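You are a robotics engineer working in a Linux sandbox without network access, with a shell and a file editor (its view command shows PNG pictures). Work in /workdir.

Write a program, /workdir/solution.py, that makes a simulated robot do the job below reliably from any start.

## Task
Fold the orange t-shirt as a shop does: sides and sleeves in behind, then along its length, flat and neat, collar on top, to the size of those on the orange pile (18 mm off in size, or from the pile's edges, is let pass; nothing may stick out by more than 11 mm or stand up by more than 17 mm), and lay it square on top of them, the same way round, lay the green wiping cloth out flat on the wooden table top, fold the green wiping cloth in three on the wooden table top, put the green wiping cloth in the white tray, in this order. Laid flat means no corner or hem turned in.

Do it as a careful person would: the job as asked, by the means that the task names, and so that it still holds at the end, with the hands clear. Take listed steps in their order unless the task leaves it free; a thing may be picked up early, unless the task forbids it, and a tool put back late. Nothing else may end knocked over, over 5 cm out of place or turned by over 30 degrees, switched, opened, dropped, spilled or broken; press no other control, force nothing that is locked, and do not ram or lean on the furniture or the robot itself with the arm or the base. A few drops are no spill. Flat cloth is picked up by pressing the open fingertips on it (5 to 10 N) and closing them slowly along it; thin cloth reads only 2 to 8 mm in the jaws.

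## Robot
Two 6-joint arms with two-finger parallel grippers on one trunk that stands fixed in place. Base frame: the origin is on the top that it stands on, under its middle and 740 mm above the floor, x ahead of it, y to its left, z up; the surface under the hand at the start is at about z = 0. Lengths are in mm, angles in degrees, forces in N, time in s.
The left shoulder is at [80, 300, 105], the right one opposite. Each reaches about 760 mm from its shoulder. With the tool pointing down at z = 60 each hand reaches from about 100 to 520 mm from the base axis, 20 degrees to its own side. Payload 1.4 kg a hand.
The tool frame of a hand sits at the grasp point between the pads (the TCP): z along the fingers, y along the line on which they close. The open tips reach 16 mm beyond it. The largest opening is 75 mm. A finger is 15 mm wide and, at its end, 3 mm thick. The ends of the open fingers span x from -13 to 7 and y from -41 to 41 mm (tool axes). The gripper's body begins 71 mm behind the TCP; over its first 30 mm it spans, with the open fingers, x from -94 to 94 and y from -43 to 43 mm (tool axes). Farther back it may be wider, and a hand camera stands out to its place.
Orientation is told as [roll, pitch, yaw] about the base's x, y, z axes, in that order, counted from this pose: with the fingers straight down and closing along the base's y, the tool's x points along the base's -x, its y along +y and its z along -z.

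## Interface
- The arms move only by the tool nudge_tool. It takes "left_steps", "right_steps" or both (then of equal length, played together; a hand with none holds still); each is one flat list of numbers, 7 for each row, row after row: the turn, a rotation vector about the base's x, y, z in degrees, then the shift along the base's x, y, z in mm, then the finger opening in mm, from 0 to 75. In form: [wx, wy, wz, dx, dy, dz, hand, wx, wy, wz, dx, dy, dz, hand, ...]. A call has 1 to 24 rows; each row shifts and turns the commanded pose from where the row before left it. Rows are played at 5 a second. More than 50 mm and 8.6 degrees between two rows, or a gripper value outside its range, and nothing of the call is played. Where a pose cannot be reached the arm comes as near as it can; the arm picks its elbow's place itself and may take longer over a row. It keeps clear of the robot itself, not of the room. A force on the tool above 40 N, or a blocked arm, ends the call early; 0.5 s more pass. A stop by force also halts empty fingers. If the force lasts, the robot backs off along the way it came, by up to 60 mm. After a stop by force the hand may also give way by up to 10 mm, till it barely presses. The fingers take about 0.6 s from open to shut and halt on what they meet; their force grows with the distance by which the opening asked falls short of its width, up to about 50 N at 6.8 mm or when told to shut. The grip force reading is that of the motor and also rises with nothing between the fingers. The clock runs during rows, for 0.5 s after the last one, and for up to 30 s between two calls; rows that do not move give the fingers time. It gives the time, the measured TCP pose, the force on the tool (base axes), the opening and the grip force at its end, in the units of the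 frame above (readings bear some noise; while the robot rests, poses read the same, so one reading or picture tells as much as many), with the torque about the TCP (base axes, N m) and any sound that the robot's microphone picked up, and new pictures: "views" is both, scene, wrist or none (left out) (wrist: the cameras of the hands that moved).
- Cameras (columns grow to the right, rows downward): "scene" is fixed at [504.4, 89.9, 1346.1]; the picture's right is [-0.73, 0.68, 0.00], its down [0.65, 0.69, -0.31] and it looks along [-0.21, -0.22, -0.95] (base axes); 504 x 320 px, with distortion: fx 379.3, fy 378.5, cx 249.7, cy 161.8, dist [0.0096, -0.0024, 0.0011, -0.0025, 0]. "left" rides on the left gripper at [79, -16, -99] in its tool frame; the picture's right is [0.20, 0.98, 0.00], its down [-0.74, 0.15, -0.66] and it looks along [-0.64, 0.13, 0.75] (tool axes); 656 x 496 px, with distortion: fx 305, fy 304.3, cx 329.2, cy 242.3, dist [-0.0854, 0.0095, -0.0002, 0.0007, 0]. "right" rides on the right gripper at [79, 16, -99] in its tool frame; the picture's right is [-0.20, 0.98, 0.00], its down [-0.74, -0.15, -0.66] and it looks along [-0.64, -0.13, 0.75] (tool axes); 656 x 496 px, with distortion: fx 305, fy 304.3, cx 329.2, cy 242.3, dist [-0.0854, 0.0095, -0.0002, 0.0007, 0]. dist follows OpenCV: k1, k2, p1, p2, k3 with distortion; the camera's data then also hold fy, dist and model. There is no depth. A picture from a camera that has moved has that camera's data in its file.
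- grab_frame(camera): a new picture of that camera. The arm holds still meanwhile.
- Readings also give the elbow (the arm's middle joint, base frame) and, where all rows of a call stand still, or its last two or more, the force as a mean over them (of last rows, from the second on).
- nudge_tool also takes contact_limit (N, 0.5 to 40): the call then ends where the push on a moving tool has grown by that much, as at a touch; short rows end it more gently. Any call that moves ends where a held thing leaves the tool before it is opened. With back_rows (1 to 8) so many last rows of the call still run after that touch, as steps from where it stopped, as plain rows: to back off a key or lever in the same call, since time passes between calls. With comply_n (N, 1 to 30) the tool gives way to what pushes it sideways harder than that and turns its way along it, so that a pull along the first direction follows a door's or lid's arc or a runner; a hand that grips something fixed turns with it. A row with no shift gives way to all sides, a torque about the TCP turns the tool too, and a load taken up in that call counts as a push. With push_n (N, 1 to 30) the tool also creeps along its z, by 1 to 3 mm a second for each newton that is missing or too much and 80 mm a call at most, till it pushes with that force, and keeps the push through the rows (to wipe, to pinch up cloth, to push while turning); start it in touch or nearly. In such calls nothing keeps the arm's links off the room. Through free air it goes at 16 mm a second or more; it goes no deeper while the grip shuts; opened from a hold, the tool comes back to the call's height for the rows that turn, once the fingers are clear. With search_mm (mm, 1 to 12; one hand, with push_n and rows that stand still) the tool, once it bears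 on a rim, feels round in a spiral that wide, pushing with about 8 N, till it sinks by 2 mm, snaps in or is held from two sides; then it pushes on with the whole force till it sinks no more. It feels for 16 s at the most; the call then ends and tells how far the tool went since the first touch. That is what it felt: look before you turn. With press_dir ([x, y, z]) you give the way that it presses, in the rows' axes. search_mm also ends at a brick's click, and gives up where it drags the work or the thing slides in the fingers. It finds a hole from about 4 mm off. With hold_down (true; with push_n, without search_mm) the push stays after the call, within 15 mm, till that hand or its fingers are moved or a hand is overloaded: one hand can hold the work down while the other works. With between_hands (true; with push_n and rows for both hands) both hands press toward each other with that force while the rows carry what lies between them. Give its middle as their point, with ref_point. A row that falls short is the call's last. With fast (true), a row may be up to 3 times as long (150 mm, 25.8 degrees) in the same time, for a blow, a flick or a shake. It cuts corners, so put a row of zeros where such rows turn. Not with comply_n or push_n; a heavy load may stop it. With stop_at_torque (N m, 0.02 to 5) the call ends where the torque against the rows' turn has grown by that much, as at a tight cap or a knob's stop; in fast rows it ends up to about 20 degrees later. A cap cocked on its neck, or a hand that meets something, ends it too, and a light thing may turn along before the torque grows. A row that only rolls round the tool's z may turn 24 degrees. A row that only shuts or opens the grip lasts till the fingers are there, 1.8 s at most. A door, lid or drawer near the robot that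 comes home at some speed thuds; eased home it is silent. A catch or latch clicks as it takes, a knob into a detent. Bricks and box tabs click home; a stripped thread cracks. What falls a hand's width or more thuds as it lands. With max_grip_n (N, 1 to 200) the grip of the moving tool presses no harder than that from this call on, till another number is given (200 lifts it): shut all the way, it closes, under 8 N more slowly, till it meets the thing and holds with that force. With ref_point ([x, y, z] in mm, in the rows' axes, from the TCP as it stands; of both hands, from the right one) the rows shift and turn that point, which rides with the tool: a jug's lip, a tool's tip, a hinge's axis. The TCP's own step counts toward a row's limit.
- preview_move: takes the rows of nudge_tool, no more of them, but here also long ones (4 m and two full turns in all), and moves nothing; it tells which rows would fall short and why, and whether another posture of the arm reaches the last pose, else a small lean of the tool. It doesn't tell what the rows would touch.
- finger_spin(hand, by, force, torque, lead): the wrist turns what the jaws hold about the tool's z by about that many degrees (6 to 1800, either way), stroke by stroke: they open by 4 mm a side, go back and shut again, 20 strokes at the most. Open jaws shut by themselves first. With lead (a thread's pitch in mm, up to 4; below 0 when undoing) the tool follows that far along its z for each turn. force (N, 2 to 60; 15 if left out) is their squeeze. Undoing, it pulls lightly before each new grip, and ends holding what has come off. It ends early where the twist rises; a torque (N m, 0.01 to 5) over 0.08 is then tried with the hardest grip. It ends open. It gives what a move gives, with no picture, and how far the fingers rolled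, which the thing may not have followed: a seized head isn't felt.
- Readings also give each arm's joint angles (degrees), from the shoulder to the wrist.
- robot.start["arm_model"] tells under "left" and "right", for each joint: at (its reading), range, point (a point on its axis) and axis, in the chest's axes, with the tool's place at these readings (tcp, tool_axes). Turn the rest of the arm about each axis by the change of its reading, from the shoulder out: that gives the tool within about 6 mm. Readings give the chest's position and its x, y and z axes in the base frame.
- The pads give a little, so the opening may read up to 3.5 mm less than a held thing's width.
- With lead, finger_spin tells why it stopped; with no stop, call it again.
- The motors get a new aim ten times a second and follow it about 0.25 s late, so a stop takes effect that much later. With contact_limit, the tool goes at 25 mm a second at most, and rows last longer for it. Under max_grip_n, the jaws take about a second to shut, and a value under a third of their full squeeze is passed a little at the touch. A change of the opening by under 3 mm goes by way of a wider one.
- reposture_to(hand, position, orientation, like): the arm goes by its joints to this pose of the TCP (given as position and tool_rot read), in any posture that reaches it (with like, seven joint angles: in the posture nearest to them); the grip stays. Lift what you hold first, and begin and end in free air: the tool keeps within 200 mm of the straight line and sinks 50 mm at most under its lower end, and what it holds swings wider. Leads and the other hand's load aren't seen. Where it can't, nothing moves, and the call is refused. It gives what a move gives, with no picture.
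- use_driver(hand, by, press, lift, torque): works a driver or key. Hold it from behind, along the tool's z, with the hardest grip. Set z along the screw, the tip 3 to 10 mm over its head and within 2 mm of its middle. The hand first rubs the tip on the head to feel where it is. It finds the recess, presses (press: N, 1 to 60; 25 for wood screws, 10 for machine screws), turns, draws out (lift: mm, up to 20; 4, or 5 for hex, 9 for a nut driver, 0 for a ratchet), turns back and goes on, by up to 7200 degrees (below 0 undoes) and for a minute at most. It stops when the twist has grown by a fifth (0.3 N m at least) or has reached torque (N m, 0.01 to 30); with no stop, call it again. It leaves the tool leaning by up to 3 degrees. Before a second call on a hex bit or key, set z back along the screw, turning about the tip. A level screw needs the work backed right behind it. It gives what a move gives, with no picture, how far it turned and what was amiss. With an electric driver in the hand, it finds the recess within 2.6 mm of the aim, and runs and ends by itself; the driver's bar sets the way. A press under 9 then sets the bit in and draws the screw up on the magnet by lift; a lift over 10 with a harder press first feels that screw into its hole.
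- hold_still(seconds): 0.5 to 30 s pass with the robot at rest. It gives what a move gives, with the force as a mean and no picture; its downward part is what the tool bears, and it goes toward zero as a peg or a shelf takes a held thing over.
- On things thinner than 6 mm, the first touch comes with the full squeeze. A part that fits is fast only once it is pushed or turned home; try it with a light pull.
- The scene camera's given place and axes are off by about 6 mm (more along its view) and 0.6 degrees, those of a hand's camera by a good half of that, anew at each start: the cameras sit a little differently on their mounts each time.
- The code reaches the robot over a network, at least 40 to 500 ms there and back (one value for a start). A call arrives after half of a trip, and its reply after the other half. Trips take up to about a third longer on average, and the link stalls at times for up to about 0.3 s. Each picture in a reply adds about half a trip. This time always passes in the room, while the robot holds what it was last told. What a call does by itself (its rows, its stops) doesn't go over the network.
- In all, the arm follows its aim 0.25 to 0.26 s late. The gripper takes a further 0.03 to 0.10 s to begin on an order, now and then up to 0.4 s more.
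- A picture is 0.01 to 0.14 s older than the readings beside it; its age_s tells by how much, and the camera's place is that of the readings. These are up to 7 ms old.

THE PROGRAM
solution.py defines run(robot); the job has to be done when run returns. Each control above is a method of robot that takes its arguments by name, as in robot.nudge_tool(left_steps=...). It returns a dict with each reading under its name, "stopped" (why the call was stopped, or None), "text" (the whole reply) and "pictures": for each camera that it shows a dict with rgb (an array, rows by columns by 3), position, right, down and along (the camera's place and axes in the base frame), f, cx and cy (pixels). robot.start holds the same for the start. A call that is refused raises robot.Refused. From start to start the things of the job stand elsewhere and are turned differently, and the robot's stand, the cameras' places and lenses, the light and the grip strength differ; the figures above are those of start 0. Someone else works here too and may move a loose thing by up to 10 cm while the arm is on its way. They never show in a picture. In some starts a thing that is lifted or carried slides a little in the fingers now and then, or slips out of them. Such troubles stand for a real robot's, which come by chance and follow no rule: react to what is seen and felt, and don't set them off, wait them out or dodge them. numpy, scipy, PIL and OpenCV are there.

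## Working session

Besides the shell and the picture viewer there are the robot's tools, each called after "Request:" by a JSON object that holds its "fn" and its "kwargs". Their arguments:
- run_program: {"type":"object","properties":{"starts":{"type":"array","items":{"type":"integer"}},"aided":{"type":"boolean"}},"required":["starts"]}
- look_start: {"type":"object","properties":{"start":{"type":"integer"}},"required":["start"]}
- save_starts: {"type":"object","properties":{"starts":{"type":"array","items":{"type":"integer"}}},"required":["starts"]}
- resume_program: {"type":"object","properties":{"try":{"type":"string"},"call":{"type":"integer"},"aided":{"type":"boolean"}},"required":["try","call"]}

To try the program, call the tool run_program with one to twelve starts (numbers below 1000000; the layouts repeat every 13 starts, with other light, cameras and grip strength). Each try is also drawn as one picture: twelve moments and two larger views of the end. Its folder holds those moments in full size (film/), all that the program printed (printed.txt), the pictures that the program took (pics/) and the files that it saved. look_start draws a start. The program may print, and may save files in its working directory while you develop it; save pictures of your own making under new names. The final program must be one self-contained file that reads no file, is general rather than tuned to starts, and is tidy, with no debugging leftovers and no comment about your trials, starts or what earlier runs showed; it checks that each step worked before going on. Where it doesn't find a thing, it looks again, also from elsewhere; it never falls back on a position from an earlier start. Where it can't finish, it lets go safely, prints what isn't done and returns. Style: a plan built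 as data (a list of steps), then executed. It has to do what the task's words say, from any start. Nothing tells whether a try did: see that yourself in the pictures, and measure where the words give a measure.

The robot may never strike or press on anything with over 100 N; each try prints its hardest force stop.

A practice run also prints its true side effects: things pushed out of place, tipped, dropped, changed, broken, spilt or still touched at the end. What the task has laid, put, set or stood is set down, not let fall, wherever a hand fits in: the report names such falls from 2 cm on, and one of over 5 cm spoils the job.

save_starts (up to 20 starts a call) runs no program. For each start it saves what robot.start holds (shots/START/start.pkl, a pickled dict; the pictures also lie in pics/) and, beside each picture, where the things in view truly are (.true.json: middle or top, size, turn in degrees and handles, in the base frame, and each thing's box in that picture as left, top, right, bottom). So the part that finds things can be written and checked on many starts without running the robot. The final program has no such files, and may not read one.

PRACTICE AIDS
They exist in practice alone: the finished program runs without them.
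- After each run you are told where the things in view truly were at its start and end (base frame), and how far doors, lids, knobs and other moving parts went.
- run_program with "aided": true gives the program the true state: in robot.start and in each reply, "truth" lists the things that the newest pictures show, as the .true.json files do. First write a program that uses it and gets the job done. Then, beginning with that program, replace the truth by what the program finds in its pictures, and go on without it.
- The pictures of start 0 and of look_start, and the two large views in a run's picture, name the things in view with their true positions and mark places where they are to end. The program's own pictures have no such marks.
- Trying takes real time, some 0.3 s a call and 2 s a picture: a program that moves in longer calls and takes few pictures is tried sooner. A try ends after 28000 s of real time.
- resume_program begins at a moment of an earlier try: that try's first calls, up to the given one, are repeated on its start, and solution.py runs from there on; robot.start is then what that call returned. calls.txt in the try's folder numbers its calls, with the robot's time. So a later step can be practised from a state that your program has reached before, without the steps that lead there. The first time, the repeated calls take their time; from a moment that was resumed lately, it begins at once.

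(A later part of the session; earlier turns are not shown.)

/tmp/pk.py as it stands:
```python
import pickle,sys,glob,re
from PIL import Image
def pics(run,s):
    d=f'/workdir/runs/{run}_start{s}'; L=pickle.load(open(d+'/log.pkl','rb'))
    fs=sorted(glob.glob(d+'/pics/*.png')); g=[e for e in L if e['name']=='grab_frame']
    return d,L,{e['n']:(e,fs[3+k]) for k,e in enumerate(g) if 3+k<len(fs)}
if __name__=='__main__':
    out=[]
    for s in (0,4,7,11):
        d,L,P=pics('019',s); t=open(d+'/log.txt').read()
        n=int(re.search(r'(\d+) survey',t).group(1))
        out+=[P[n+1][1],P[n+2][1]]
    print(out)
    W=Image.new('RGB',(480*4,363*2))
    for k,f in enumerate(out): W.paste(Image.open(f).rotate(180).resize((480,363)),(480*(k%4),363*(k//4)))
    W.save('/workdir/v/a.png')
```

```bash
cd /workdir; cat src/g_green.py
```

```text
# --------------------------------------------------------- the green cloth

CLOTH_LONG, CLOTH_SHORT = 378.0, 247.0
CLOTH_AREA = CLOTH_LONG * CLOTH_SHORT
TRAY_OUTLINE = ((90, 155), (-90, 155))
TRAY_RIM = 25.0
THIN = Touch(outside=10, thickness=2, scoop=8, force=7, lead=1.5, least=1.4)
THIRDS = Touch(outside=12, thickness=4.5, scoop=14, force=6, lead=2.5, least=2.0)
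G.update(margin=30.0, drop=12.0, opening=24.0, slide=25.0, roll=35.0, pitch=38.0, speed=260.0, thirds=THIRDS, tray_drag=0)
G.update(radius=26, side=8, allow=5, arc=0.85, fold_drop=15, out=(180, 0), home=(90, 12), fold_open=22, fold_slide=45, splay=10)


class Tip:
    """A convex point of an outline, and the heading in which it points."""

    def __init__(self, patch, xy, normal=None):
        behind = patch.points[np.linalg.norm(patch.points - xy, axis=1) < 55].mean(axis=0)
        self.xy, self.normal = xy, heading_of(xy - behind) if normal is None else normal


def tips_of(patch):
    """The tips of an outline with their angles."""
    ring = ndimage.gaussian_filter1d(patch.outline, 1.2, axis=0, mode="wrap")
    back, ahead = np.roll(ring, 10, axis=0) - ring, np.roll(ring, -10, axis=0) - ring
    cosines = (back * ahead).sum(axis=1) / np.linalg.norm(back, axis=1) / np.linalg.norm(ahead, axis=1)
    angles = np.where(patch.distance(ring + (back + ahead) / 2) < 0, np.degrees(np.arccos(np.clip(cosines, -1, 1))), 180)
    sharpest = (angles < 145) & (angles == ndimage.minimum_filter1d(angles, 25, mode="wrap"))
    return [(Tip(patch, xy), angle) for xy, angle in zip(ring[sharpest], angles[sharpest])]


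def hem_across(picture, cloth, start, heading):
    """How clearly a thin dark line runs over the cloth, from near `start` and about along `heading`."""
    shade, best = np.log(cv2.GaussianBlur(picture.rgb[..., 1].astype(np.float32), (0, 0), 0.6) + 6), 0.0
    local = np.stack(np.meshgrid(np.arange(18, 110, 2.0), np.arange(-20, 21, 1.5)), axis=-1)
    for swing in range(-20, 21, 2):
        xy = (start + local @ Frame(start, heading + swing).axes).reshape(-1, 2)
        pixels = picture.project(np.column_stack([xy, np.full(len(xy), CLOTH_Z)]))
        strips = ndimage.uniform_filter1d(ndimage.map_coordinates(shade, pixels.T[::-1], order=1).reshape(local.shape[:2]), 7, axis=1)
        inside = cloth.distance(xy).reshape(strips.shape) < -5
        dips = (np.minimum(strips[:-8], strips[8:]) - strips[4:-4]) * (inside[:-8] & inside[8:])
        best = max(best, np.percentile(dips, 40, axis=1).max())
    return best


def green_in(picture):
    found = picture.patches("green", CLOTH_Z, 4000)
    return found[0] if found else None


def choose_mat(rig, pile):
    """Where the green cloth is laid out: in reach of both hands, slanting to the left as far as the pile leaves room for the left one."""
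    heading = np.interp(rig.offsets.to_arm("left", pile.pose)[1], (90, 160), (3, 12))
    middle = [285, -278] + 165 * along(heading)
    return Frame(middle + np.mean([rig.offsets.at(side, middle)[0] for side in SIDES], axis=0), heading)


def find_green(rig, job):
    """Looks at the green cloth with the right arm swung away from it."""
    def parking():
        return PARKED_AHEAD if job.green_at is None or job.green_at[1] < -470 else PARKED

    job.mat = job.mat or choose_mat(rig, job.pile)
    for _ in range(2):
        used = parking()
        cloth = seek(rig, green_in, "the green cloth", used)
        job.green_at = cloth.centre
        if parking() is used:
            break
    return cloth


def tip_grips(rig, side, cloth, tip, layers=1, line=None, least_lean=0):
    """The pinches on a tip that the arm can make, as (cost, grip, the arm's skeleton), cheapest first.

    `line` is the heading from the right hand to the left one; pinches that close across it are preferred.
    """
    arm, found = rig.arms[side], []
    radial, touch = arm.outward(tip.xy), THIN._replace(thickness=THIN.thickness + 1.5 * (layers - 1))
    if side == "left" and np.linalg.norm(tip.xy - rig.arms["right"].base[:2]) < 150:
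        return found
    for heading in radial + np.arange(-110.0, 111, 10):
        skew = wrap(heading + 90 - tip.normal, 180)
        grip = TipGrip(cloth, tip.xy, tip.normal, tip.normal + skew, heading, touch, G["margin"])
        if grip.edge is None:
            break
        grip.least_lean = least_lean
        jaws = rig.offsets.to_arm(side, grip.jaws)
        if np.linalg.norm(jaws - arm.base[:2]) < 140 + 50 * max(math.cos(math.radians(heading - radial)), 0):
            continue
        (lean, _), room = pinching_tilt(rig, side, grip)
        if room > 5:
            cost = 0.6 * abs(skew) if line is None else 0.3 * abs(skew) + 0.6 * min(abs(wrap(heading - line - 180)), 110)
            cost += 0.7 * lean + 0.6 * max(abs(skew) - 50, 0) + 0.05 * abs(heading - radial)
            found.append((cost, grip, rig.skeleton(side, Pose(at_height(jaws, 20), tool_axes(heading, lean)))))
    return sorted(found, key=lambda choice: choice[0])


def pair_grips(choices):
    """The cheapest of both hands' choices that keep the arms apart; None if there are none."""
    for left, right in sorted(((a, b) for a in choices["left"] for b in choices["right"]), key=lambda pair: pair[0][0] + pair[1][0]):
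        if spatial.distance.cdist(left[2], right[2]).min() > 121:
            return {"left": left[1], "right": right[1]}
    return None


def end_corners(cloth, heading, way=1):
    """Each hand's corner at the near end or, with way -1, at the far one."""
    normals = {side: heading + sign * (90 + 45 * way) for side, sign in HANDED.items()}
    return {side: Tip(cloth, cloth.outermost(normal), normal) for side, normal in normals.items()}


def bluntness(cloth, heading):
    """How much cloth lies just behind its outermost point toward a heading; a whole corner gives 1."""
    reach = cloth.points @ along(heading)
    return np.count_nonzero(reach > reach.max() - 25) * cloth.grid.cell ** 2 / 920


def edge_grips(rig, cloth, tips):
    """A pinch on each hand's tip; None if the arms cannot make them."""
    line = heading_of(tips["left"].xy - tips["right"].xy)
    return pair_grips({side: tip_grips(rig, side, cloth, tip, 1 + (bluntness(cloth, tip.normal) > 1.6), line) for side, tip in tips.items()})


class Pair:
    """Both hands, holding the ends of an edge that they turn square to `heading`, if one is given.

    They lean forward, and inward by the angle `inward` from that. The hands in `across` turn till they stand at the angle given
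    there to that heading, or half a turn from it; the others keep their angle to the edge.
    """

    def __init__(self, rig, grips, inward, across, heading=None):
        self.starts = {side: rig.aim[side] for side in SIDES}
        left, right = (self.starts[side].tip[:2] for side in SIDES)
        self.rig, self.inward, self.heading = rig, inward, heading_of(left - right) - 90 if heading is None else heading
        self.centre, self.width = (left + right) / 2, np.linalg.norm(left - right)
        self.slant, self.turns = wrap(heading_of(left - right) - 90 - self.heading), {}
        for side, grip in grips.items():
            radial, relative = rig.arms[side].outward(self.starts[side].tip), wrap(grip.heading - self.heading - self.slant)
            first, angle = radial + wrap(grip.heading - radial), across.get(side, relative)
            spins = [wrap(angle + half - relative) - self.slant for half in (0, 180)[:1 + (side in across)]]
            self.turns[side] = first, min(spins, key=lambda spin: abs(spin + self.slant) + 2 * max(abs(first + spin + 25 * (side == "left")) - 96, 0))
        log("lay", "slant", round(self.slant), "width", round(self.width), {s: np.round(t) for s, t in self.turns.items()})  #dev

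    def poses(self, centre, z, width, pitch, share=1.0):
        """The hands' poses when they have made that share of their turn."""
        frame, goals = Frame(centre, self.heading + self.slant * (1 - share)), {}
        for side, sign in HANDED.items():
            xy, arm, (heading, spin) = frame.place(0, sign * width / 2), self.rig.arms[side], self.turns[side]
            heading = np.clip(heading + spin * share, arm.outward(xy) - 102, arm.outward(xy) + 102)
            room = max(np.linalg.norm(xy - arm.base[:2]) - 130, 0) / 3.5
            toward = frame.heading - self.inward * sign
            if self.inward < 30 and side == "left":
                room = max(xy[0] - 190, 35) / 2.5
            elif self.inward < 30:
                toward = min(toward, arm.outward(xy) + 28)
            goal = Pose(at_height(xy, z), pitched(tool_axes(heading), toward, min(pitch, room)), 0)
            goals[side] = self.rig.tilted(side, xy, z, self.starts[side].toward(goal, min(1.8 * share, 1)).tool, 0)
        return goals

    def follow(self, rows, speed):
        carry(self.rig, {side: [row[side] for row in rows] for side in SIDES}, speed=speed)


def lay_by_two(rig, mat, grips, way, across):
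    """Lifts the cloth between both hands, draws it taut and lays it along the mat: away from the robot or, with way -1, toward it.

    A wide hold is laid at a slant, which keeps the left arm off its near corners.
    Gives the width of the hold.
    """
    pair = Pair(rig, grips, 20 if way > 0 else 35, dict.fromkeys(across, -90), mat.heading)
    width, pitch = np.clip(pair.width - 12, min(pair.width + 6, 175), 385), G["pitch"] if way > 0 else G["roll"]
    log("way", way, "across", list(across))  #dev

    def course(width):
        """How far the cloth hangs down from hands that far apart; where they hang it up, and where they begin and end to lay it."""
        wide = np.clip((width - 250) / 40, 0, 1)
        depth = CLOTH_LONG + (CLOTH_SHORT - CLOTH_LONG) * wide - 22
        far = Frame(mat.place(depth - 158 + 25 * wide, 110 + 25 * wide), mat.heading + 13 * wide)
        stations = (45 - depth, -depth - 65 + 25 * wide, 0) if way > 0 else (45 - depth, 33, -depth - 22)
        return depth, *(rig.offsets.to_arm("right", far.place(u, -width / 2)) for u in stations)

    depth, aloft, _, _ = course(width)
    pair.follow([pair.poses(pair.centre + (aloft - pair.centre) * ease(t), 25 + depth * min(1, 1.4 * t) ** 0.8, width, pitch * t, ease(t))
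                 for t in np.linspace(0, 1, 9)[1:]], 320)
    for _ in range(12):
        width += 16
        pair.follow([pair.poses(course(width)[1], depth + 25, width, pitch)], 150)
        reached = np.linalg.norm(rig.read("left").tip - rig.read("right").tip)
        log("taut", round(width), round(reached))  #dev
        if width - reached > 19 or reached > 370:
            break
    width = min(width, reached + 8)
    depth, aloft, first, last = course(width)
    pair.heading = heading_of(way * (last - first))
    for _ in range(5):
        if not rig.can_take(pair.poses(first, depth + 25, width, pitch)):
            first = first + 10 * unit(last - first)
            log("station moved")  #dev
    pair.follow([pair.poses(aloft, depth + 25, width - 8, pitch)] * 2 + [pair.poses(first, depth + 25, width, pitch)] * 2, 320)
    heights = np.interp(np.linspace(0, 1, 11), (0, 0.3, 1), (depth + 20, depth - 45, G["drop"] + rig.contact("left", last)))
    pair.follow([pair.poses(first + (last - first) * t, z, width, pitch) for t, z in zip(np.linspace(0, 1, 11), heights)], G["speed"])
    snap(rig, "laid") if SEE else None; [wrist(rig, s, "glaid") for s in SIDES if SEE and way < 0]  #dev
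    grips["left"].heading = sum(pair.turns["left"])
    return width


def free_corner(picture, cloth, held, other):
    """The corner to take next, of a cloth that was laid from a wide hold at these two points.

    Laid from a diagonal, it lies doubled and shows two tips. Only the upper one opens it; its hem runs on over the lower layer.
    """
    line, spread = Frame(held, heading_of(other - held)), cloth.area / CLOTH_AREA
    check(spread > 0.3, "the green cloth is twisted")
    if spread > (0.61 if np.linalg.norm(other - held) > 350 else 0.54):
        return Tip(cloth, cloth.outermost(line.heading - 135), line.heading - 135)
    bays = [bay for bay in cloth.bays() if bay[0] > 12 and line.local(bay[2])[:, 1].max() < -70]
    if not bays:
        xy = cloth.outermost(line.heading - 90)
        check(line.local(xy)[1] < -90, "the green cloth shows no free corner")
        return Tip(cloth, xy)
    _, notch, tips = max(bays, key=lambda bay: bay[0])
    log("hems", [(line.local(xy).round().tolist(), round(1000 * hem_across(picture, cloth, notch, heading_of(notch - xy)))) for xy in tips])  #dev
    return Tip(cloth, max(tips, key=lambda xy: hem_across(picture, cloth, notch, heading_of(notch - xy)) - 2e-5 * line.local(xy)[0]))


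def next_corner(rig, mat):
    """The right hand lets go of a wide hold and takes a free corner next to that in the left hand, leaning as far as it must."""
    held, other = (rig.read(side).tip[:2] + rig.offsets.at(side, rig.read(side).tip)[0] for side in SIDES)
    let_go(rig, {"right": mat.heading - 50}, G["opening"], G["slide"])
    rig.park({"right": PARKED["right"]})
    carry(rig, {"left": [rig.tilted("left", rig.aim["left"].tip[:2], rig.aim["left"].tip[2], tool_axes(-35), 0)]})
    picture = rig.look("scene")
    cloth = green_in(picture)
    check(cloth is not None, "the green cloth is not in sight")
    log("next", held, round(cloth.area / CLOTH_AREA, 2), other)  #dev
    tip = free_corner(picture, cloth, held, other)
    for lean in (0, 15, 24, 33):
        grips = pair_grips({"left": [(0, None, rig.skeleton("left", rig.aim["left"]))],
                            "right": tip_grips(rig, "right", cloth, tip, 1, heading_of(held - tip.xy), lean)})
        if grips:
            log("took", tip.xy.round().tolist(), lean)  #dev
            pinch(rig, cloth, {"right": grips["right"]}, False)
            return grips["right"]
    raise Setback("the green cloth's free corner is out of reach")


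def lay_out(rig, mat, grips, way, across):
    """Lays the cloth from both grips, and again from the next corner as long as the hold is a wide one."""
    for again in (True, True, True, False):
        if lay_by_two(rig, mat, grips, way, across) < 275 or not again:
            break
        grips["right"], way, across = next_corner(rig, mat), 1, ["right"]
    let_go(rig, {side: mat.heading + sign * (50 if way > 0 else 150) for side, sign in HANDED.items()}, G["opening"], G["slide"])


def trail(rig, grip):
    """The right hand hangs the cloth from its grip and trails it over the table. Gives the cloth, its tail end and their length."""
    length = math.hypot(CLOTH_LONG, CLOTH_SHORT)
    first, last = np.array([325.0, 20.0]), np.array([285.0, -560.0])
    carry(rig, {"right": [rig.pose("right", grip.pose.tip[:2], 120, grip.heading, 0)]}, speed=300)
    stop = rig.travel({"right": rig.pose("right", (grip.pose.tip[:2] + [420, -220]) / 2, length - 60, None, 0)})
    stop = stop or rig.travel({"right": rig.pose("right", first, length, None, 0)})
    check(stop is None, stop)
    carry(rig, {"right": [rig.pose("right", first + (last - first) * t, 16 + (length - 16) * (1 - t) ** 1.1, None, 0)
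                          for t in np.linspace(0, 1, 9)[1:]]}, speed=320)
    grip.heading = rig.arms["right"].outward(last)
    grip.normal = grip.heading - 90
    kite = green_in(rig.look("scene"))
    check(kite is not None, "the trailed cloth is not in sight")
    head = rig.read("right").tip[:2] + rig.offsets.at("right", last)[0]
    end = kite.outline[np.argmax(np.linalg.norm(kite.outline - head, axis=1))]
    log("tail", end, round(np.linalg.norm(end - head)))  #dev
    return kite, Tip(kite, end), np.linalg.norm(end - head)


def take_middle(rig, side, cloth, tray):
    """Takes a cloth where it is farthest from its own edges and from the tray's rim."""
    from_rim = np.abs((np.abs(tray.frame.local(cloth.points)) - [tray.length / 2, tray.width / 2]).max(axis=1)) if tray else 999
    middle = cloth.points[np.argmax(np.minimum(-cloth.distance(cloth.points), from_rim - 35))]
    heading = rig.arms[side].outward(middle)
    grip = MiddleGrip(middle + 22 * along(heading + 90), heading + 90, 44, heading, THIN)
    pinch(rig, cloth, {side: grip}, False)
    return grip


def take_heap(rig, cloth):
    """The right hand takes the sharpest tip of a heap, or else its middle."""
    choices = [(angle - 0.25 * np.linalg.norm(tip.xy - cloth.centre) + 0.1 * cost, grip) for tip, angle in tips_of(cloth)
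               if tip.xy[1] > -700 for cost, grip, _ in tip_grips(rig, "right", cloth, tip, 3)[:1]]
    if choices:
        grip = min(choices, key=lambda choice: choice[0])[1]
        close_on(rig, cloth, {"right": grip}, False)
        if rig.read("right").opening > THIN.least:
            return grip
        let_go(rig, {"right": grip.normal}, 22, 8)
    return take_middle(rig, "right", cloth, None)


def open_up(rig, job, cloth):
    """Lays a heap out from two opposite corners, so that it shows its other two.

    The tail of the trailed cloth is a corner; trailed from there, its tail is the opposite corner.
    """
    grip = take_heap(rig, cloth)
    for enough in (385, 360, 330, 0):
        kite, tail, length = trail(rig, grip)
        side = "left" if length > enough and tip_grips(rig, "left", kite, tail, 2) else "right"
        options = tip_grips(rig, side, kite, tail, 2)
        check(options, "the green cloth's tail is out of reach")
        if side == "right":
            let_go(rig, {"right": -90})
            grip = options[0][1]
        pinch(rig, kite, {side: options[0][1]}, False)
        if side == "left":
            return lay_out(rig, job.mat, {"left": options[0][1], "right": grip}, 1, [])
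    raise Setback("the left hand cannot reach the green cloth's tail")


def lay_flat(rig, job):
    """Hangs the cloth from its near corners and draws it out on the mat; one that does not open that way is opened up anew.

    Laid away from the robot, its near corners come out whole; laid toward the robot from these, all of them do.
    """
    cloth = find_green(rig, job)
    if cloth.centre[1] > -20:
        take_middle(rig, "left", cloth, job.tray)
        return put_down(rig)
    spread, corners = cloth.area / CLOTH_AREA, end_corners(cloth, job.mat.heading)
    span, blunt = np.linalg.norm(corners["left"].xy - corners["right"].xy), max(bluntness(cloth, tip.normal) for tip in corners.values())
    grips = spread > min(0.42 + 0.12 * len(job.lays), 0.8) and span > 120 and len(job.lays) < 9 and edge_grips(rig, cloth, corners)
    log("green", cloth.centre, round(spread, 2), [t.xy.round().tolist() for t in corners.values()], round(span), round(blunt, 2), job.lays, bool(grips))  #dev
    job.green_at = job.mat.origin
    if not grips:
        job.lays = []
        return open_up(rig, job, cloth)
    whole = abs(span - CLOTH_SHORT + 9) < 18 and blunt < 1.44
    usable = spread > 0.85 and abs(span - CLOTH_SHORT + 9) < 36 and job.lays[-2:] == [1, 1]
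    way = -1 if spread > 0.75 and (whole or usable) and job.lays[-1:] != [-1] else 1
    job.lays, job.smoothings = job.lays + [way], job.smoothings + (way < 0)
    pinch(rig, cloth, grips, False)
    lay_out(rig, job.mat, grips, way, SIDES)


def lies_as_oblong(rig, job, share, slack):
    """The cloth's frame if it lies along the mat with whole corners, its full width and a share of its length; else None."""
    cloth = find_green(rig, job)
    frame, length, width = box_frame(cloth, job.mat.heading)
    gap = cloth.distance([frame.place(u * length / 2, v * width / 2) for u in (-1, 1) for v in (-1, 1)]).max()
    blunt = max(bluntness(cloth, frame.heading + corner) for corner in (45, 135, 225, 315))
    flaws = (abs(length * CLOTH_SHORT / width - CLOTH_LONG * share) + 3, abs(width - CLOTH_SHORT), gap - 8, 25 * (blunt - 1),
             250 * (1 - cloth.area / length / width))
    log("oblong", round(share, 2), slack, job.mat.local(frame.origin), round(frame.heading), round(length), round(width), np.array(flaws))  #dev
    return frame if max(flaws) < slack else None


def lies_spread(rig, job, slack=26):
    """Whether the cloth lies open on the mat, where both hands can fold it."""
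    frame = lies_as_oblong(rig, job, 1, slack)
    return (frame is not None and abs(frame.heading - job.mat.heading) < 8 + slack
            and np.all(np.abs(job.mat.local(frame.origin) - [-15, 15]) < np.array([26, 42]) + slack))


def lies_flat(rig, job):
    return lies_spread(rig, job, np.interp(job.smoothings, (1, 5), (12, 20)))


def lies_folded(rig, job, share):
    return lies_as_oblong(rig, job, share, 30) is not None


def folded_in_reach(rig, job, share):
    """Whether the left hand reaches the folded cloth's far end, and the right hand its near end."""
    frame = lies_as_oblong(rig, job, share, 30)
    if frame is None:
        return False
    left, right = (np.linalg.norm(frame.place(sign * (share * CLOTH_LONG / 2 - 35), 100 * sign) - rig.arms[side].base[:2]) for side, sign in HANDED.items())
    log("reach", round(left), round(right))  #dev
    return left < 610 and right > 186


def fold_over(rig, job, way, share):
    """Both hands turn a share of the cloth's length over: its near end away from the robot or, with way -1, its far end toward it."""
    cloth = find_green(rig, job)
    frame, length, _ = box_frame(cloth, job.mat.heading)
    grips = edge_grips(rig, cloth, end_corners(cloth, frame.heading, way))
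    check(grips, "the green cloth's corners are out of reach")
    pinch(rig, cloth, grips, False)
    inward, pitch = G["out"] if way > 0 else G["home"]
    landing = rig.offsets.to_arm("left", frame.place(way * ((2 * share - 0.5) * length - 36), 105))
    angle = min((-90, -60, -45, -30), key=lambda angle: round(rig.tilted("left", landing, 20, tool_axes(frame.heading + angle)).tip[2]))
    pair = Pair(rig, grips, inward, {"left": angle, "right": -90})
    radii = {side: (share - 0.5) * length - way * frame.local(grip.jaws)[0] - G["allow"] for side, grip in grips.items()}
    radius, ahead = np.mean(list(radii.values())), way * frame.axes[0]
    log("radii", {s: round(r) for s, r in radii.items()})  #dev

    def poses(t):
        centre = pair.centre + 2 * radius * ease(t) * ahead
        z = 8 + (G["fold_drop"] - 8) * t + G["arc"] * radius * math.sin(math.pi * t)
        return {side: pose.shifted(at_height(2 * (radii[side] - radius) * ease(t) * ahead, rig.contact(side, pose.tip)))
                for side, pose in pair.poses(centre, z, pair.width + 8 * min(3 * t, 1), pitch * t, ease(t)).items()}

    pair.follow([poses(t) for t in np.linspace(0, 1, 11)[1:]], 150)
    settle(rig, poses(1), frame.heading, True)
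    [wrist(rig, s, "flaid") for s in SIDES]  #dev
    let_go(rig, {side: heading_of(ahead) + G["splay"] * way * sign for side, sign in HANDED.items()}, G["fold_open"], G["fold_slide"])
    [wrist(rig, s, "ffreed") for s in SIDES]  #dev


def draw_near(rig, job):
    """Presses on the folded cloth and tows it to the near end of the mat, along a line through its middle so that it does not turn."""
    frame, length, width = box_frame(find_green(rig, job), job.mat.heading)
    way = job.mat.place(length / 2 - 224, 42) - frame.origin
    start = frame.origin + way / (np.abs(frame.axes @ way) / [length / 2 - 28, width / 2 - 30]).max()
    slide(rig, "right", [(start + way * t, frame.heading) for t in np.linspace(0, 1, 7)], 150)


def find_tray(rig):
    """The tray, and the pictures in which it was seen; the left arm may hide a part of it in each."""
    tray, xy, pictures = Block("white", TRAY_OUTLINE, 0.0, TRAY_RIM), TABLE.points(), []
    within = (xy[..., 0] > 90) & (xy[..., 1] < 440) & (np.linalg.norm(xy - rig.arms["left"].base[:2], axis=2) < 600)

    def tray_in(picture):
        pictures.append(picture)
        white = np.any([seen.mapped((seen.score["white"] > 0) & (seen.bright > 80), 20) for seen in pictures], axis=0)
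        filled = picture.mapped(picture.score["green"] > 0, 20) & (xy[..., 1] > 90)
        wood = np.any([seen.mapped(seen.wood, 20) for seen in pictures], axis=0) & ~white
        if len(pictures) < 2 or tray.search((white + 0.5 * (filled & ~white)) * within, wood, np.arange(-44, 45, 4)) < 0.35:
            return None
        align(tray, [Sighting(seen, "white") for seen in pictures])
        return tray

    return seek(rig, tray_in, "the tray", PARKED_RIGHT), pictures


def into_tray(rig, job):
    """Both hands lift the folded cloth by its near corners and draw it out in the tray."""
    job.tray, cloth = find_tray(rig)[0], find_green(rig, job)
    frame, length, _ = box_frame(cloth, job.mat.heading)
    berth = Berth(job.tray, 4.0, TRAY_RIM + 4, (-6, -2))
    berth.survey(rig, 60, {"right": -117})
    grips = {side: CornerGrip(cloth, frame, -length / 2, side, 40, 28, G["thirds"]) for side in SIDES}
    pinch(rig, cloth, grips, False)
    hand_over(rig, grips, frame, length, berth, G["tray_drag"], 14, {"left": tool_axes(0, -20), "right": tool_axes(0)})
    let_go(rig, {side: job.tray.frame.heading + 90 * sign for side, sign in HANDED.items()}, 22, 8)
    inspect_tray(rig, job)  #dev


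def is_in_tray(rig, job):
    """Whether the green cloth lies wholly inside the tray's rim, about as large as when it was folded."""
    if job.tray is None:
        return False
    tray, pictures = find_tray(rig)
    seen = [cloth for cloth in map(green_in, pictures) if cloth is not None]
    check(seen, "the green cloth is not in sight")
    beyond = max((np.abs(tray.frame.local(cloth.outline)) - [tray.length / 2, tray.width / 2]).max() for cloth in seen)
    log("beyond the tray", round(beyond), tray.pose, [round(3 * cloth.area / CLOTH_AREA, 2) for cloth in seen])  #dev
    return beyond < 8 and max(cloth.area for cloth in seen) < 0.45 * CLOTH_AREA
```

```bash
cd /workdir; cat /tmp/gl.py; python3 /tmp/gl.py 031 21 | cut -c1-260 | head -120
```

```text
import sys,re
run=sys.argv[1]
for s in sys.argv[2:]:
    L=open(f'/workdir/runs/{run}_start{s}/log.txt').read().split('ROUND',1)
    if len(L)<2: continue
    out=[];lo='';tr=0
    for l in L[1].splitlines():
        if l.startswith('TRUTH'): m=re.search(r"lies_open': ([\d.]+)",l); lo=m.group(1)[1:] if m and m.group(1)[0]=='0' else '1'
        elif l.startswith('STEP'): out.append(f"[{lo}] "+{'lay':'L','fold':'FOLD','bring':'TOW','put':'TRAY'}[l.split()[1]]+l.split('call ')[1].split()[0])
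        elif l.startswith('tail'): out.append('t'+l.split()[-1])
        elif l.startswith('way'): out.append(('+' if l.split()[1]=='1' else '-')+('k' if l.endswith("['right']") else ''))
        elif l.startswith('next'): out.append('<'+lo+'>')
        elif l.startswith('taut'): tr=l.split()[2]
        elif ' free ' in l and tr: out.append('w'+tr); tr=0
        elif l.startswith('MISS'): out.append('m'+''.join(x[0] for x in re.findall('left|right',l)))
        elif l.startswith('SETBACK'): out.append('!'+('arms' if 'other arm' in l else 'reach' if 'corner is out of reach' in l else 'twist' if 'twisted' in l else 'shut' if 'shut on' in l else 'slip' if 'slipped' in l or 'left the tool' in l else 'force' if 'force' in l else l[8:24]))
        elif l.startswith('LEFT'): out.append('|END'+('ok' if '[]' in l else '')+'|')
    print(s,' '.join(out)); print()
21 [.27] L101 t379 t380 + w373 <.83> +k w210 [.92] L157 - w202 [.99] L173 + w200 [.93] L189 + w186 [.93] L204 - w199 [1] L220 + w202 [.93] L236 + w193 [.93] L252 - w197 [1] L268 + w200 [.93] L284 + w199 [.92] L300 t391 + w374 <.44> +k w213 [.91] L342 + w197 [1
```

```bash
cd /workdir; python3 /tmp/gl.py 031 21 42 2 | fold -w 250; for s in 21 42; do echo == $s; sed -n '/ROUND/,$p' runs/031_start$s/log.txt | grep -E "^oblong|^green |^way" | uniq | cut -c1-150 | head -48; done
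```

```text
21 [.27] L101 t379 t380 + w373 <.83> +k w210 [.92] L157 - w202 [.99] L173 + w200 [.93] L189 + w186 [.93] L204 - w199 [1] L220 + w202 [.93] L236 + w193 [.93] L252 - w197 [1] L268 + w200 [.93] L284 + w199 [.92] L300 t391 + w374 <.44> +k w213 [.91] L342
 + w197 [1] L358 - w200 [.98] L374 + w203 [.99] L390 + w192 [.92] L406 - w199 [.99] L422 + w200 [.92] L438 + w198 [.91] L454 - w195 [.98] L470 + w196 |END|

42 [.23] L107 t126 t320 mr t400 + w386 <.6> +k w371 <.95> +k w234 [.98] L209 ml + w219 [.92] L233 + w222 [.87] L249 - w213 [.97] L265 + w203 [.91] L281 + w215 [.86] L297 - w197 [.96] L312 + w223 [.88] L329 + w215 [.84] L345 - w213 [.93] L361 t421 ml 
+ w399 <.58> +k w323 <.79> +k w244 [.68] L429 t407 + w390 <.57> mr +k w313 <.73> mr +k w205 [.61] L504 t323 t352 t370 + w382 <.64> !reach [.7] L559 + w327 <.8> +k w212 [.67] L594 + w185 [.81] L609 + w216 [.99] L626 - w231 [.98] FOLD643 [.66] TOW659 [
.67] FOLD663 [.3] TRAY680 |ENDok|

2 [.27] L115 t363 mr t375 + w370 <.7> mr +k w192 [.91] L185 + !slip [.83] L200 - w176 [.93] L216 mr !arms [.92] L231 mr - w190 [.96] L254 + w195 [.91] L270 mr + w183 [.93] L295 - !stopped in row 9 w204 [.3] L315 t378 t382 + w375 <.73> !reach [.74] L3
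61 mr + w307 <.93> +k w157 [.69] L399 + w148 [.79] L415 ml ml ml ml !shut [.78] L450 t211 t398 + w379 <.55> mr +k w315 <.78> mr mr mr +k w176 [.49] L559 t233 mr t365 + w370 <.45> mr +k w321 <.4> +k w176 [.94] L655 + w203 [.85] L671 + w198 [.86] L687 
- !stopped in row 9 w175 [.25] L707 t349 t333 t328 t406 + w372 <.56> +k w309 <.87> +k !force w197 [.8] L808 mr

== 21
oblong 1 12.0 [-411.4 -312.7] -34 205 118 [ 54.4 129.2  47.2  50.9  20.8]
green [ 152.8 -632.4] 0.24 [[34.0, -581.0], [102.0, -707.0]] 144 1.5 [] False
way 1 across []
way 1 across ['right']
oblong 1 12.0 [44.4 29. ] 14 351 246 [28.6  0.8  0.4  2.   0.6]
green [ 506.6 -189.3] 0.92 [[316.0, -115.0], [371.0, -344.0]] 236 1.09 [] True
way -1 across ['left', 'right']
oblong 1 12.0 [-5.6  6.5] 9 381 248 [ 4.1  1.  14.1 22.8  1.9]
green [ 461.8 -222.3] 1.0 [[264.0, -135.0], [302.0, -368.0]] 237 1.1 [-1] True
way 1 across ['left', 'right']
oblong 1 12.0 [34.1  3.6] 11 353 249 [31.1  2.  13.9 23.6  1.9]
green [ 502.4 -216.4] 0.93 [[324.0, -141.0], [356.0, -365.0]] 227 1.94 [-1, 1] True
way 1 across ['left', 'right']
oblong 1 12.0 [32.6 13.5] 13 351 249 [33.6  2.3  0.3  1.5  0.3]
green [ 498.1 -206.7] 0.94 [[308.0, -127.0], [362.0, -360.0]] 240 1.06 [-1, 1, 1] True
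way -1 across ['left', 'right']
oblong 1 14.0 [-16.7  -9.3] 6 380 249 [ 4.1  2.2 14.2 22.1  1.7]
green [ 453.8 -240. ] 1.01 [[260.0, -144.0], [288.0, -380.0]] 238 1.13 [-1, 1, 1, -1] True
way 1 across ['left', 'right']
oblong 1 14.0 [34.8  5.6] 11 353 249 [31.3  2.2 14.7 24.1  2.4]
green [ 502.6 -214.2] 0.93 [[327.0, -136.0], [360.0, -363.0]] 229 1.97 [-1, 1, 1, -1, 1] True
way 1 across ['left', 'right']
oblong 1 14.0 [42.8 21.2] 8 365 248 [18.2  1.2 12.7  3.8  8.1]
green [ 500.7 -198.8] 0.94 [[314.0, -106.0], [353.0, -342.0]] 239 1.05 [-1, 1, 1, -1, 1, 1] True
way -1 across ['left', 'right']
oblong 1 16.0 [-17.   -5.9] 6 380 249 [ 4.6  2.3 15.7 22.5  1.8]
green [ 452.4 -236.8] 1.01 [[258.0, -143.0], [287.0, -376.0]] 235 1.17 [-1, 1, 1, -1, 1, 1, -1] True
way 1 across ['left', 'right']
oblong 1 16.0 [33.1  3.9] 12 352 249 [32.1  2.2 15.5 22.8  1.9]
green [ 501.5 -216.5] 0.93 [[327.0, -138.0], [360.0, -367.0]] 231 1.91 [-1, 1, 1, -1, 1, 1, -1, 1] True
way 1 across ['left', 'right']
oblong 1 16.0 [38.1 14.4] 9 358 248 [23.9  0.9  8.2  3.9  6. ]
green [ 499.2 -205.9] 0.93 [[314.0, -116.0], [354.0, -350.0]] 238 1.07 [-1, 1, 1, -1, 1, 1, -1, 1, 1] False
way 1 across []
way 1 across ['right']
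oblong 1 16.0 [53.1  9.8] 4 377 234 [22.3 12.8 14.9 20.7  9.5]
green [ 513.1 -207.7] 0.91 [[342.0, -117.0], [344.0, -334.0]] 217 1.75 [] True
way 1 across ['left', 'right']
oblong 1 16.0 [48.5 38.9] 5 385 248 [ 8.1  1.4 17.6 23.   3. ]
green [ 506.3 -179.7] 1.01 [[310.0, -79.0], [335.0, -314.0]] 237 1.1 [1] True
way -1 across ['left', 'right']
oblong 1 18.0 [-12.1   4.8] 9 380 247 [ 4.3  0.3 17.2 23.7  3.7]
green [ 454.9 -225.5] 0.99 [[255.0, -140.0], [293.0, -364.0]] 227 1.14 [1, -1] True
way 1 across ['left', 'right']
oblong 1 18.0 [38.1 -8.4] 13 383 248 [ 6.9  0.6 14.2 20.1  3. ]
green [ 507.6 -227.9] 1.0 [[318.0, -155.0], [354.0, -386.0]] 233 1.78 [1, -1, 1] True
way 1 across ['left', 'right']
oblong 1 18.0 [42.8 26.2] 8 350 249 [34.   2.2  3.1  6.   1. ]
== 42
oblong 1 12.0 [-361.1 -335.2] 26 205 108 [ 93.8 139.   35.6  32.   36. ]
green [ 110.9 -623.7] 0.2 [[3.0, -602.0], [51.0, -683.0]] 94 1.7 [] False
way 1 across []
way 1 across ['right']
oblong 1 12.0 [ 43.9 -39.3] 17 385 247 [ 9.6  0.4 17.1 21.6  5.9]
green [ 500.2 -296.2] 1.0 [[317.0, -230.0], [355.0, -462.0]] 235 2.02 [] True
way 1 across ['left', 'right']
oblong 1 12.0 [64.5 38.4] 0 353 249 [31.   2.4 18.  20.4  4.6]
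green [ 514.9 -216.2] 0.93 [[344.0, -93.0], [370.0, -335.0]] 244 1.73 [1] True
way 1 across ['left', 'right']
oblong 1 12.0 [58.6  4.3] 5 344 248 [38.3  1.  17.2 25.   7.9]
green [ 509.6 -251.5] 0.89 [[356.0, -153.0], [354.0, -384.0]] 231 1.99 [1, 1] True
way -1 across ['left', 'right']
oblong 1 12.0 [-14.5   5.7] 8 381 249 [ 3.5  2.  20.7 25.   4.8]
green [ 441.2 -255.1] 1.0 [[263.0, -170.0], [268.0, -392.0]] 223 2.02 [1, 1, -1] True
way 1 across ['left', 'right']
oblong 1 12.0 [54.9 29.5] 4 356 249 [27.5  1.8 20.6 22.3  5.7]
green [ 506.  -225.9] 0.93 [[324.0, -120.0], [372.0, -356.0]] 241 1.89 [1, 1, -1, 1] True
way 1 across ['left', 'right']
oblong 1 12.0 [59.3 11.3] 4 336 247 [45.2  0.1 19.  25.8  4.5]
green [ 513.1 -244.7] 0.87 [[365.0, -143.0], [358.0, -374.0]] 231 2.04 [1, 1, -1, 1, 1] True
way -1 across ['left', 'right']
oblong 1 14.0 [-16.9   5.5] 4 377 249 [ 7.3  2.2 18.5 22.   6.1]
green [ 439.2 -255.2] 0.98 [[260.0, -147.0], [261.0, -380.0]] 234 1.07 [1, 1, -1, 1, 1, -1] True
way 1 across ['left', 'right']
oblong 1 14.0 [62.7 27.5] 5 342 250 [43.1  3.1 19.1 23.4  3.6]
green [ 515.5 -227. ] 0.9 [[340.0, -119.0], [384.0, -356.0]] 241 1.95 [1, 1, -1, 1, 1, -1, 1] True
way 1 across ['left', 'right']
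oblong 1 14.0 [50.9 -0.1] 9 333 245 [45.   2.1 23.7 23.6  4.3]
green [ 506.7 -257. ] 0.86 [[362.0, -157.0], [363.0, -396.0]] 239 1.82 [1, 1, -1, 1, 1, -1, 1, 1] True
way -1 across ['left', 'right']
oblong 1 16.0 [-31.   9.] 8 381 249 [ 3.   1.9 28.3 22.1 16.1]
green [ 431.8 -252.8] 0.95 [[258.0, -156.0], [254.0, -394.0]] 238 1.03 [1, 1, -1, 1, 1, -1, 1, 1, -1] False
way 1 across []
way 1 across ['right']
oblong 1 16.0 [ 51.1 -40.7] 5 330 204 [24.4 43.1 31.8 18.7 13.4]
green [ 513.1 -299.3] 0.68 [[356.0, -247.0], [357.0, -398.0]] 151 1.79 [] False
way 1 across []
way 1 across ['right']
oblong 1 16.0 [ 90.6 -29.9] 18 335 194 [51.8 53.2 32.1  2.2 26.2]
green [ 533.5 -286.1] 0.62 [[378.0, -242.0], [417.0, -416.0]] 179 1.11 [] False
way 1 across []
oblong 1 16.0 [ 91.1 -30.9] -70 428 183 [203.8  64.2  81.8  29.5  36.4]
green [ 558.  -286.8] 0.72 [[496.0, -72.0], [452.0, -426.0]] 356 1.7 [] True
way 1 across ['left', 'right']
way 1 across ['right']
oblong 1 16.0 [104.7 -21.1] -6 307 237 [60.7 10.5 46.5 16.2 28.5]
green [ 551.9 -277.8] 0.69 [[464.0, -151.0], [420.0, -378.0]] 231 2.43 [1] True
```

```bash
cd /workdir; ls runs/031_start21/top_* | sed 's/.*top_//' | tr '\n' ' ' | cut -c1-600; echo; grep -E "^TRUTH (17[0-9]|18[0-9]|20[0-9]|21[0-9]|220) " runs/031_start21/log.txt | cut -c1-260; python3 tools/tops.py 031 330 6 200,740,-440,0 21:156-160,172-173,188-189,203-204,219-220,235-236 42:208-209,232-233,248-249,264-265,280-281,311-312
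```

```text
002_s.png 010_s.png 012_s.png 017_s.png 025_s.png 027_s.png 032_s.png 036_s.png 054_s.png 059_s.png 073_s.png 077_s.png 080_s.png 083_s.png 086_s.png 099_s.png 101_s.png 112_s.png 124_s.png 141_s.png 157_s.png 173_s.png 189_s.png 204_s.png 220_s.png 236_s.png 252_s.png 268_s.png 284_s.png 300_s.png 311_s.png 326_s.png 342_s.png 358_s.png 374_s.png 390_s.png 406_s.png 422_s.png 438_s.png 454_s.png 470_s.png 486_s.png 

TRUTH 173 310.7 {'centre': [441.0, -235.0, 1.0], 'top_z': 20.0, 'own_corners': [[232.0, -146.0, 1.0], [278.0, -393.0, 9.0], [655.0, -321.0, 2.0], [587.0, -101.0, 20.0]], 'lies_open': 0.99}
TRUTH 189 340.6 {'centre': [494.0, -227.0, 2.0], 'top_z': 17.0, 'own_corners': [[612.0, -75.0, 5.0], [655.0, -325.0, 8.0], [332.0, -387.0, 2.0], [319.0, -163.0, 1.0]], 'lies_open': 0.93}
TRUTH 204 369.4 {'centre': [490.0, -217.0, 2.0], 'top_z': 24.0, 'own_corners': [[277.0, -138.0, 1.0], [338.0, -384.0, 1.0], [651.0, -304.0, 12.0], [608.0, -80.0, 2.0]], 'lies_open': 0.93}
TRUTH 220 399.3 {'centre': [434.0, -253.0, 1.0], 'top_z': 14.0, 'own_corners': [[232.0, -153.0, 1.0], [262.0, -404.0, 1.0], [639.0, -352.0, 3.0], [586.0, -132.0, 14.0]], 'lies_open': 1.0}
(1980, 810)
```

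View /workdir/v/a.png

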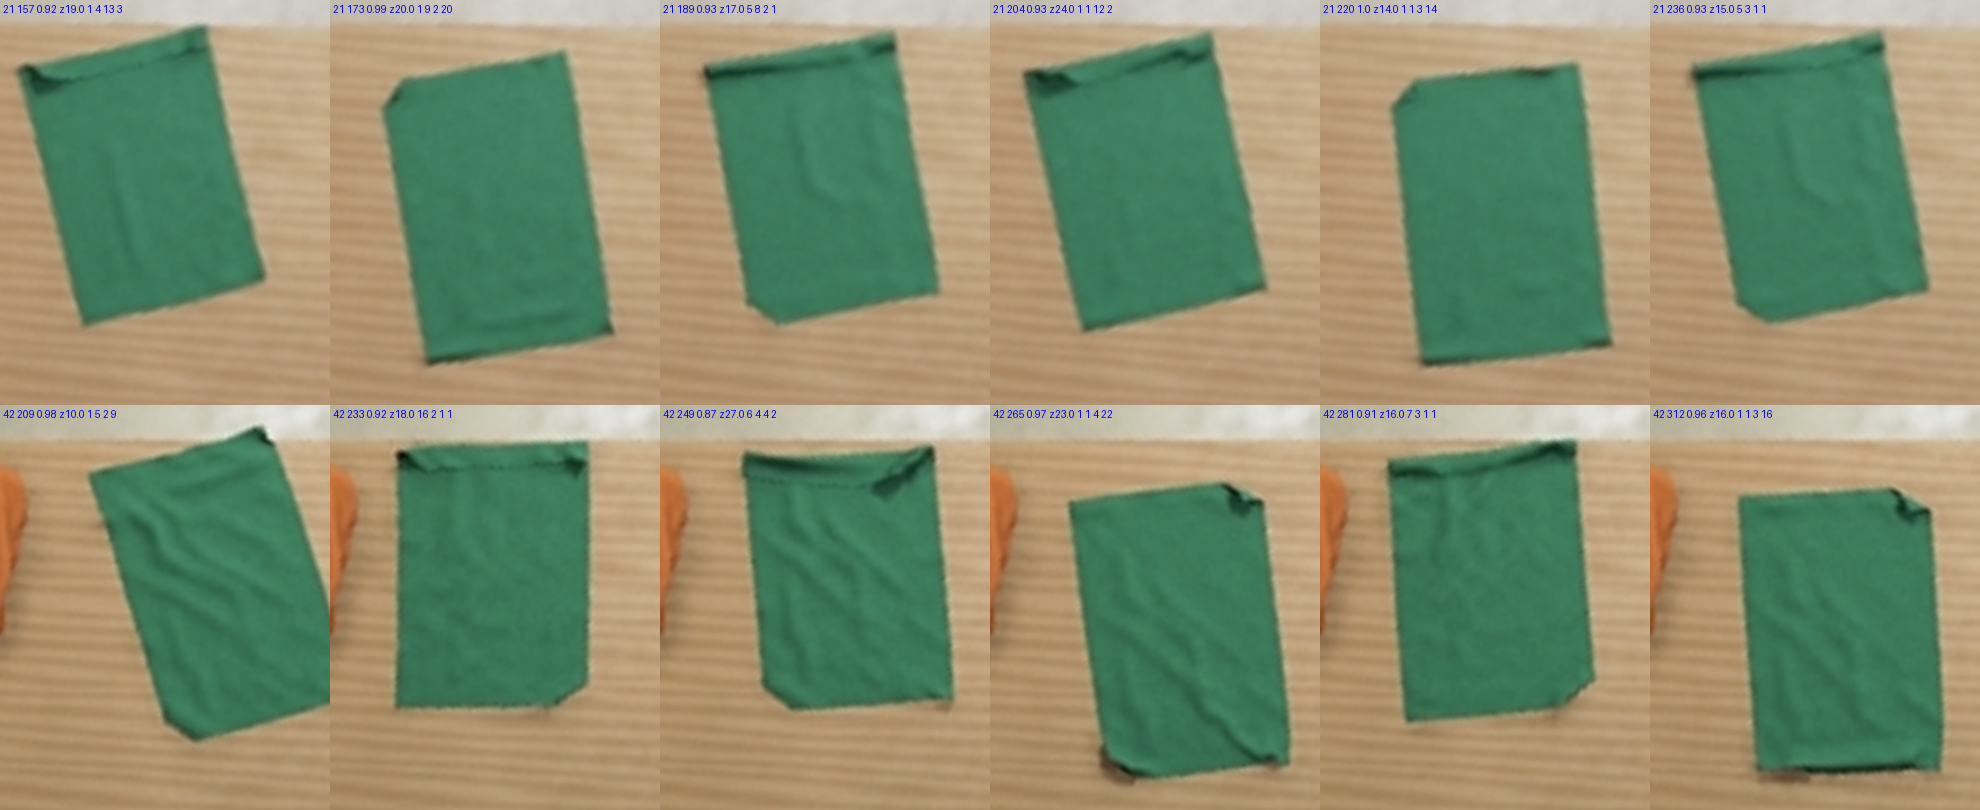

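```bash
cd /workdir; cat /tmp/wp.py /tmp/pv.py; ls runs/031_start21/pics | grep -v json | tr '\n' ' ' | cut -c1-1500; grep -nE "STEP|above|edge " runs/031_start21/log.txt | sed -n '/call 173/,/call 220/p' | cut -c1-200
```

```text
import sys; sys.path.insert(0,'/tmp')
from pk import pics
# wp.py run:start:n,n,n ... -> file names of the pictures taken in these calls (or next ones)
out=[]
for a in sys.argv[1:]:
    run,s,ns=a.split(':'); d,L,P=pics(run,s)
    for n in ns.split(','):
        if '-' in n: lo,hi=map(int,n.split('-')); out+=[P[k][1] for k in sorted(P) if lo<=k<=hi and 'scene' not in P[k][1]]
        else: out.append(P[min(k for k in P if k>=int(n))][1])
print(' '.join(out))
import sys
from PIL import Image, ImageDraw
# pv.py W COLS files... raw pictures, wrist ones turned upright
w,cols=int(sys.argv[1]),int(sys.argv[2]); fs=sys.argv[3:]; h=int(w*496/656)
W=Image.new('RGB',(w*cols,h*((len(fs)+cols-1)//cols)))
for k,f in enumerate(fs):
    im=Image.open(f).convert('RGB')
    if 'scene' not in f: im=im.rotate(180)
    im=im.resize((w,h),Image.LANCZOS).point(lambda v:int(255*(v/255)**0.8)); ImageDraw.Draw(im).text((3,3),f.split('/')[-3][9:]+' '+f.split('/')[-1][:-4],fill=(0,0,255)); W.paste(im,(w*(k%cols),h*(k//cols)))
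W.save('/workdir/v/a.png'); print(W.size)
000_left.png 000_right.png 000_scene.png 002_scene.png 004_right.png 012_scene.png 014_scene.png 020_scene.png 022_right.png 030_scene.png 032_scene.png 038_scene.png 043_scene.png 045_left.png 046_right.png 054_left.png 055_right.png 061_left.png 062_right.png 064_scene.png 071_scene.png 074_left.png 076_right.png 079_left.png 080_right.png 088_scene.png 093_scene.png 096_scene.png 100_scene.png 103_scene.png 104_left.png 105_right.png 107_left.png 110_left.png 114_right.png 117_scene.png 119_scene.png 121_right.png 132_scene.png 135_right.png 145_scene.png 147_left.png 164_scene.png 166_right.png 182_scene.png 184_left.png 185_right.png 199_scene.png 201_left.png 202_right.png 216_scene.png 218_left.png 219_right.png 232_scene.png 234_left.png 235_right.png 249_scene.png 251_left.png 252_right.png 266_scene.png 268_left.png 269_right.png 283_scene.png 285_left.png 286_right.png 300_scene.png 302_left.png 303_right.png 317_scene.png 319_left.png 320_right.png 334_scene.png 336_right.png 345_scene.png 347_left.png 360_scene.png 362_right.png 376_scene.png 378_left.png 379_right.png 392_scene.png 394_left.png 395_right.png 408_scene.png 410_left.png 411_right.png 424_scene.png 426_left.png 427_right.png 440_scene.png 442_left.png 443_right.png 456_scene.png 458_left.png 459_right.png 472_scene.png 474_left.png 475_right.png 488_scene.png 490_left.png 491_right.png 504_scene.png 506_left.png 507_right.png 520_scene.png 
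187:STEP lay the green cloth out flat call 173 t 310.7
189:174 above    t=314.3 |l [ 237.9 -176.2   46.4] err[-2.5  2.6 -9.8] rot[1.7 0.3 0.5] F[ 1.5 -4.   0.8] w41.7 |r [ 281.5 -362.6   52.2] err[0.3 1.2 6.2] rot[-0.1 -0.5  0.5] F[-0.2  0.6  0.5] w41.6 
190:edge left TipGrip [ 260.1 -152.8] [ 260.4 -151.1] bite 32.0 head -85 tilt (18, 0) normal 185 fit 0.95 [33.9 28.9 -8.6  0.   4.2  0.8]
191:edge right TipGrip [ 291.  -352.9] [ 291.5 -352. ] bite 31.0 head -76 tilt (0, 0) normal -166 fit 0.96 [17.1 12.6 -1.4 -0.6 -0.1  0.5]
210:STEP lay the green cloth out flat call 189 t 340.6
212:190 above    t=344.2 |l [ 293.6 -179.1   59.9] err[-1.2  1.1  2.7] rot[ 0.1 -0.1  0.1] F[ 1.  -1.4  1.8] w41.5 |r [ 339.  -358.    52.6] err[ 0.6 -2.3  6.4] rot[ 0.2 -0.5  0.1] F[ 0.3 -0.2  1.1] w
213:edge left TipGrip [ 313.1 -157. ] [ 312.7 -159.1] bite 32.0 head -79 tilt (21, 0) normal 191 fit 1.0 [31.8 27.4 -9.1  0.3  4.   0.6]
214:edge right TipGrip [ 346.9 -344.2] [ 348.3 -345.9] bite 31.0 head -82 tilt (0, 0) normal -172 fit 1.0 [18.7 10.7 -1.3 -0.7  0.  -0.2]
232:STEP lay the green cloth out flat call 204 t 369.4
234:205 above    t=373.0 |l [ 284.6 -168.7   45.7] err[-1.1  2.7 -9.7] rot[1.2 0.3 0.5] F[ 1.8 -3.4  1.3] w42.0 |r [ 342.8 -354.8   53.5] err[ 0.4 -1.2  7.3] rot[ 0.  -0.4  0.3] F[0.7 0.6 0.1] w40.6 
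235:edge left TipGrip [ 304.5 -147.6] [ 305.  -144.9] bite 31.0 head -80 tilt (21, 0) normal 190 fit 0.99 [32.8 28.3 -8.   0.3  4.2  0.6]
236:edge right TipGrip [ 352.  -343.9] [ 352.6 -345.3] bite 31.0 head -71 tilt (0, 0) normal -161 fit 0.98 [19.  11.5 -1.4 -0.2 -0.2 -0.1]
254:STEP lay the green cloth out flat call 220 t 399.3
```

```bash
cd /workdir; P=runs/031_start21/pics; Q=runs/031_start42/pics; ls $Q | grep -v json | tr '\n' ' ' | cut -c780-1400; python3 /tmp/pv.py 656 3 $P/184_left.png $P/201_left.png $P/218_left.png $P/251_left.png $P/378_left.png $P/394_left.png
```

```text
.png 265_right.png 279_scene.png 281_left.png 282_right.png 296_scene.png 298_left.png 299_right.png 313_scene.png 315_left.png 316_right.png 330_scene.png 332_left.png 333_right.png 346_scene.png 348_left.png 349_right.png 364_scene.png 366_left.png 367_right.png 380_scene.png 382_left.png 383_right.png 396_scene.png 398_right.png 407_scene.png 409_left.png 416_left.png 429_scene.png 431_right.png 446_scene.png 448_right.png 465_scene.png 467_right.png 476_scene.png 478_left.png 490_scene.png 492_right.png 499_right.png 516_scene.png 518_right.png 525_right.png 540_scene.png 542_right.png 551_scene.png 554_right.
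(1968, 992)
```

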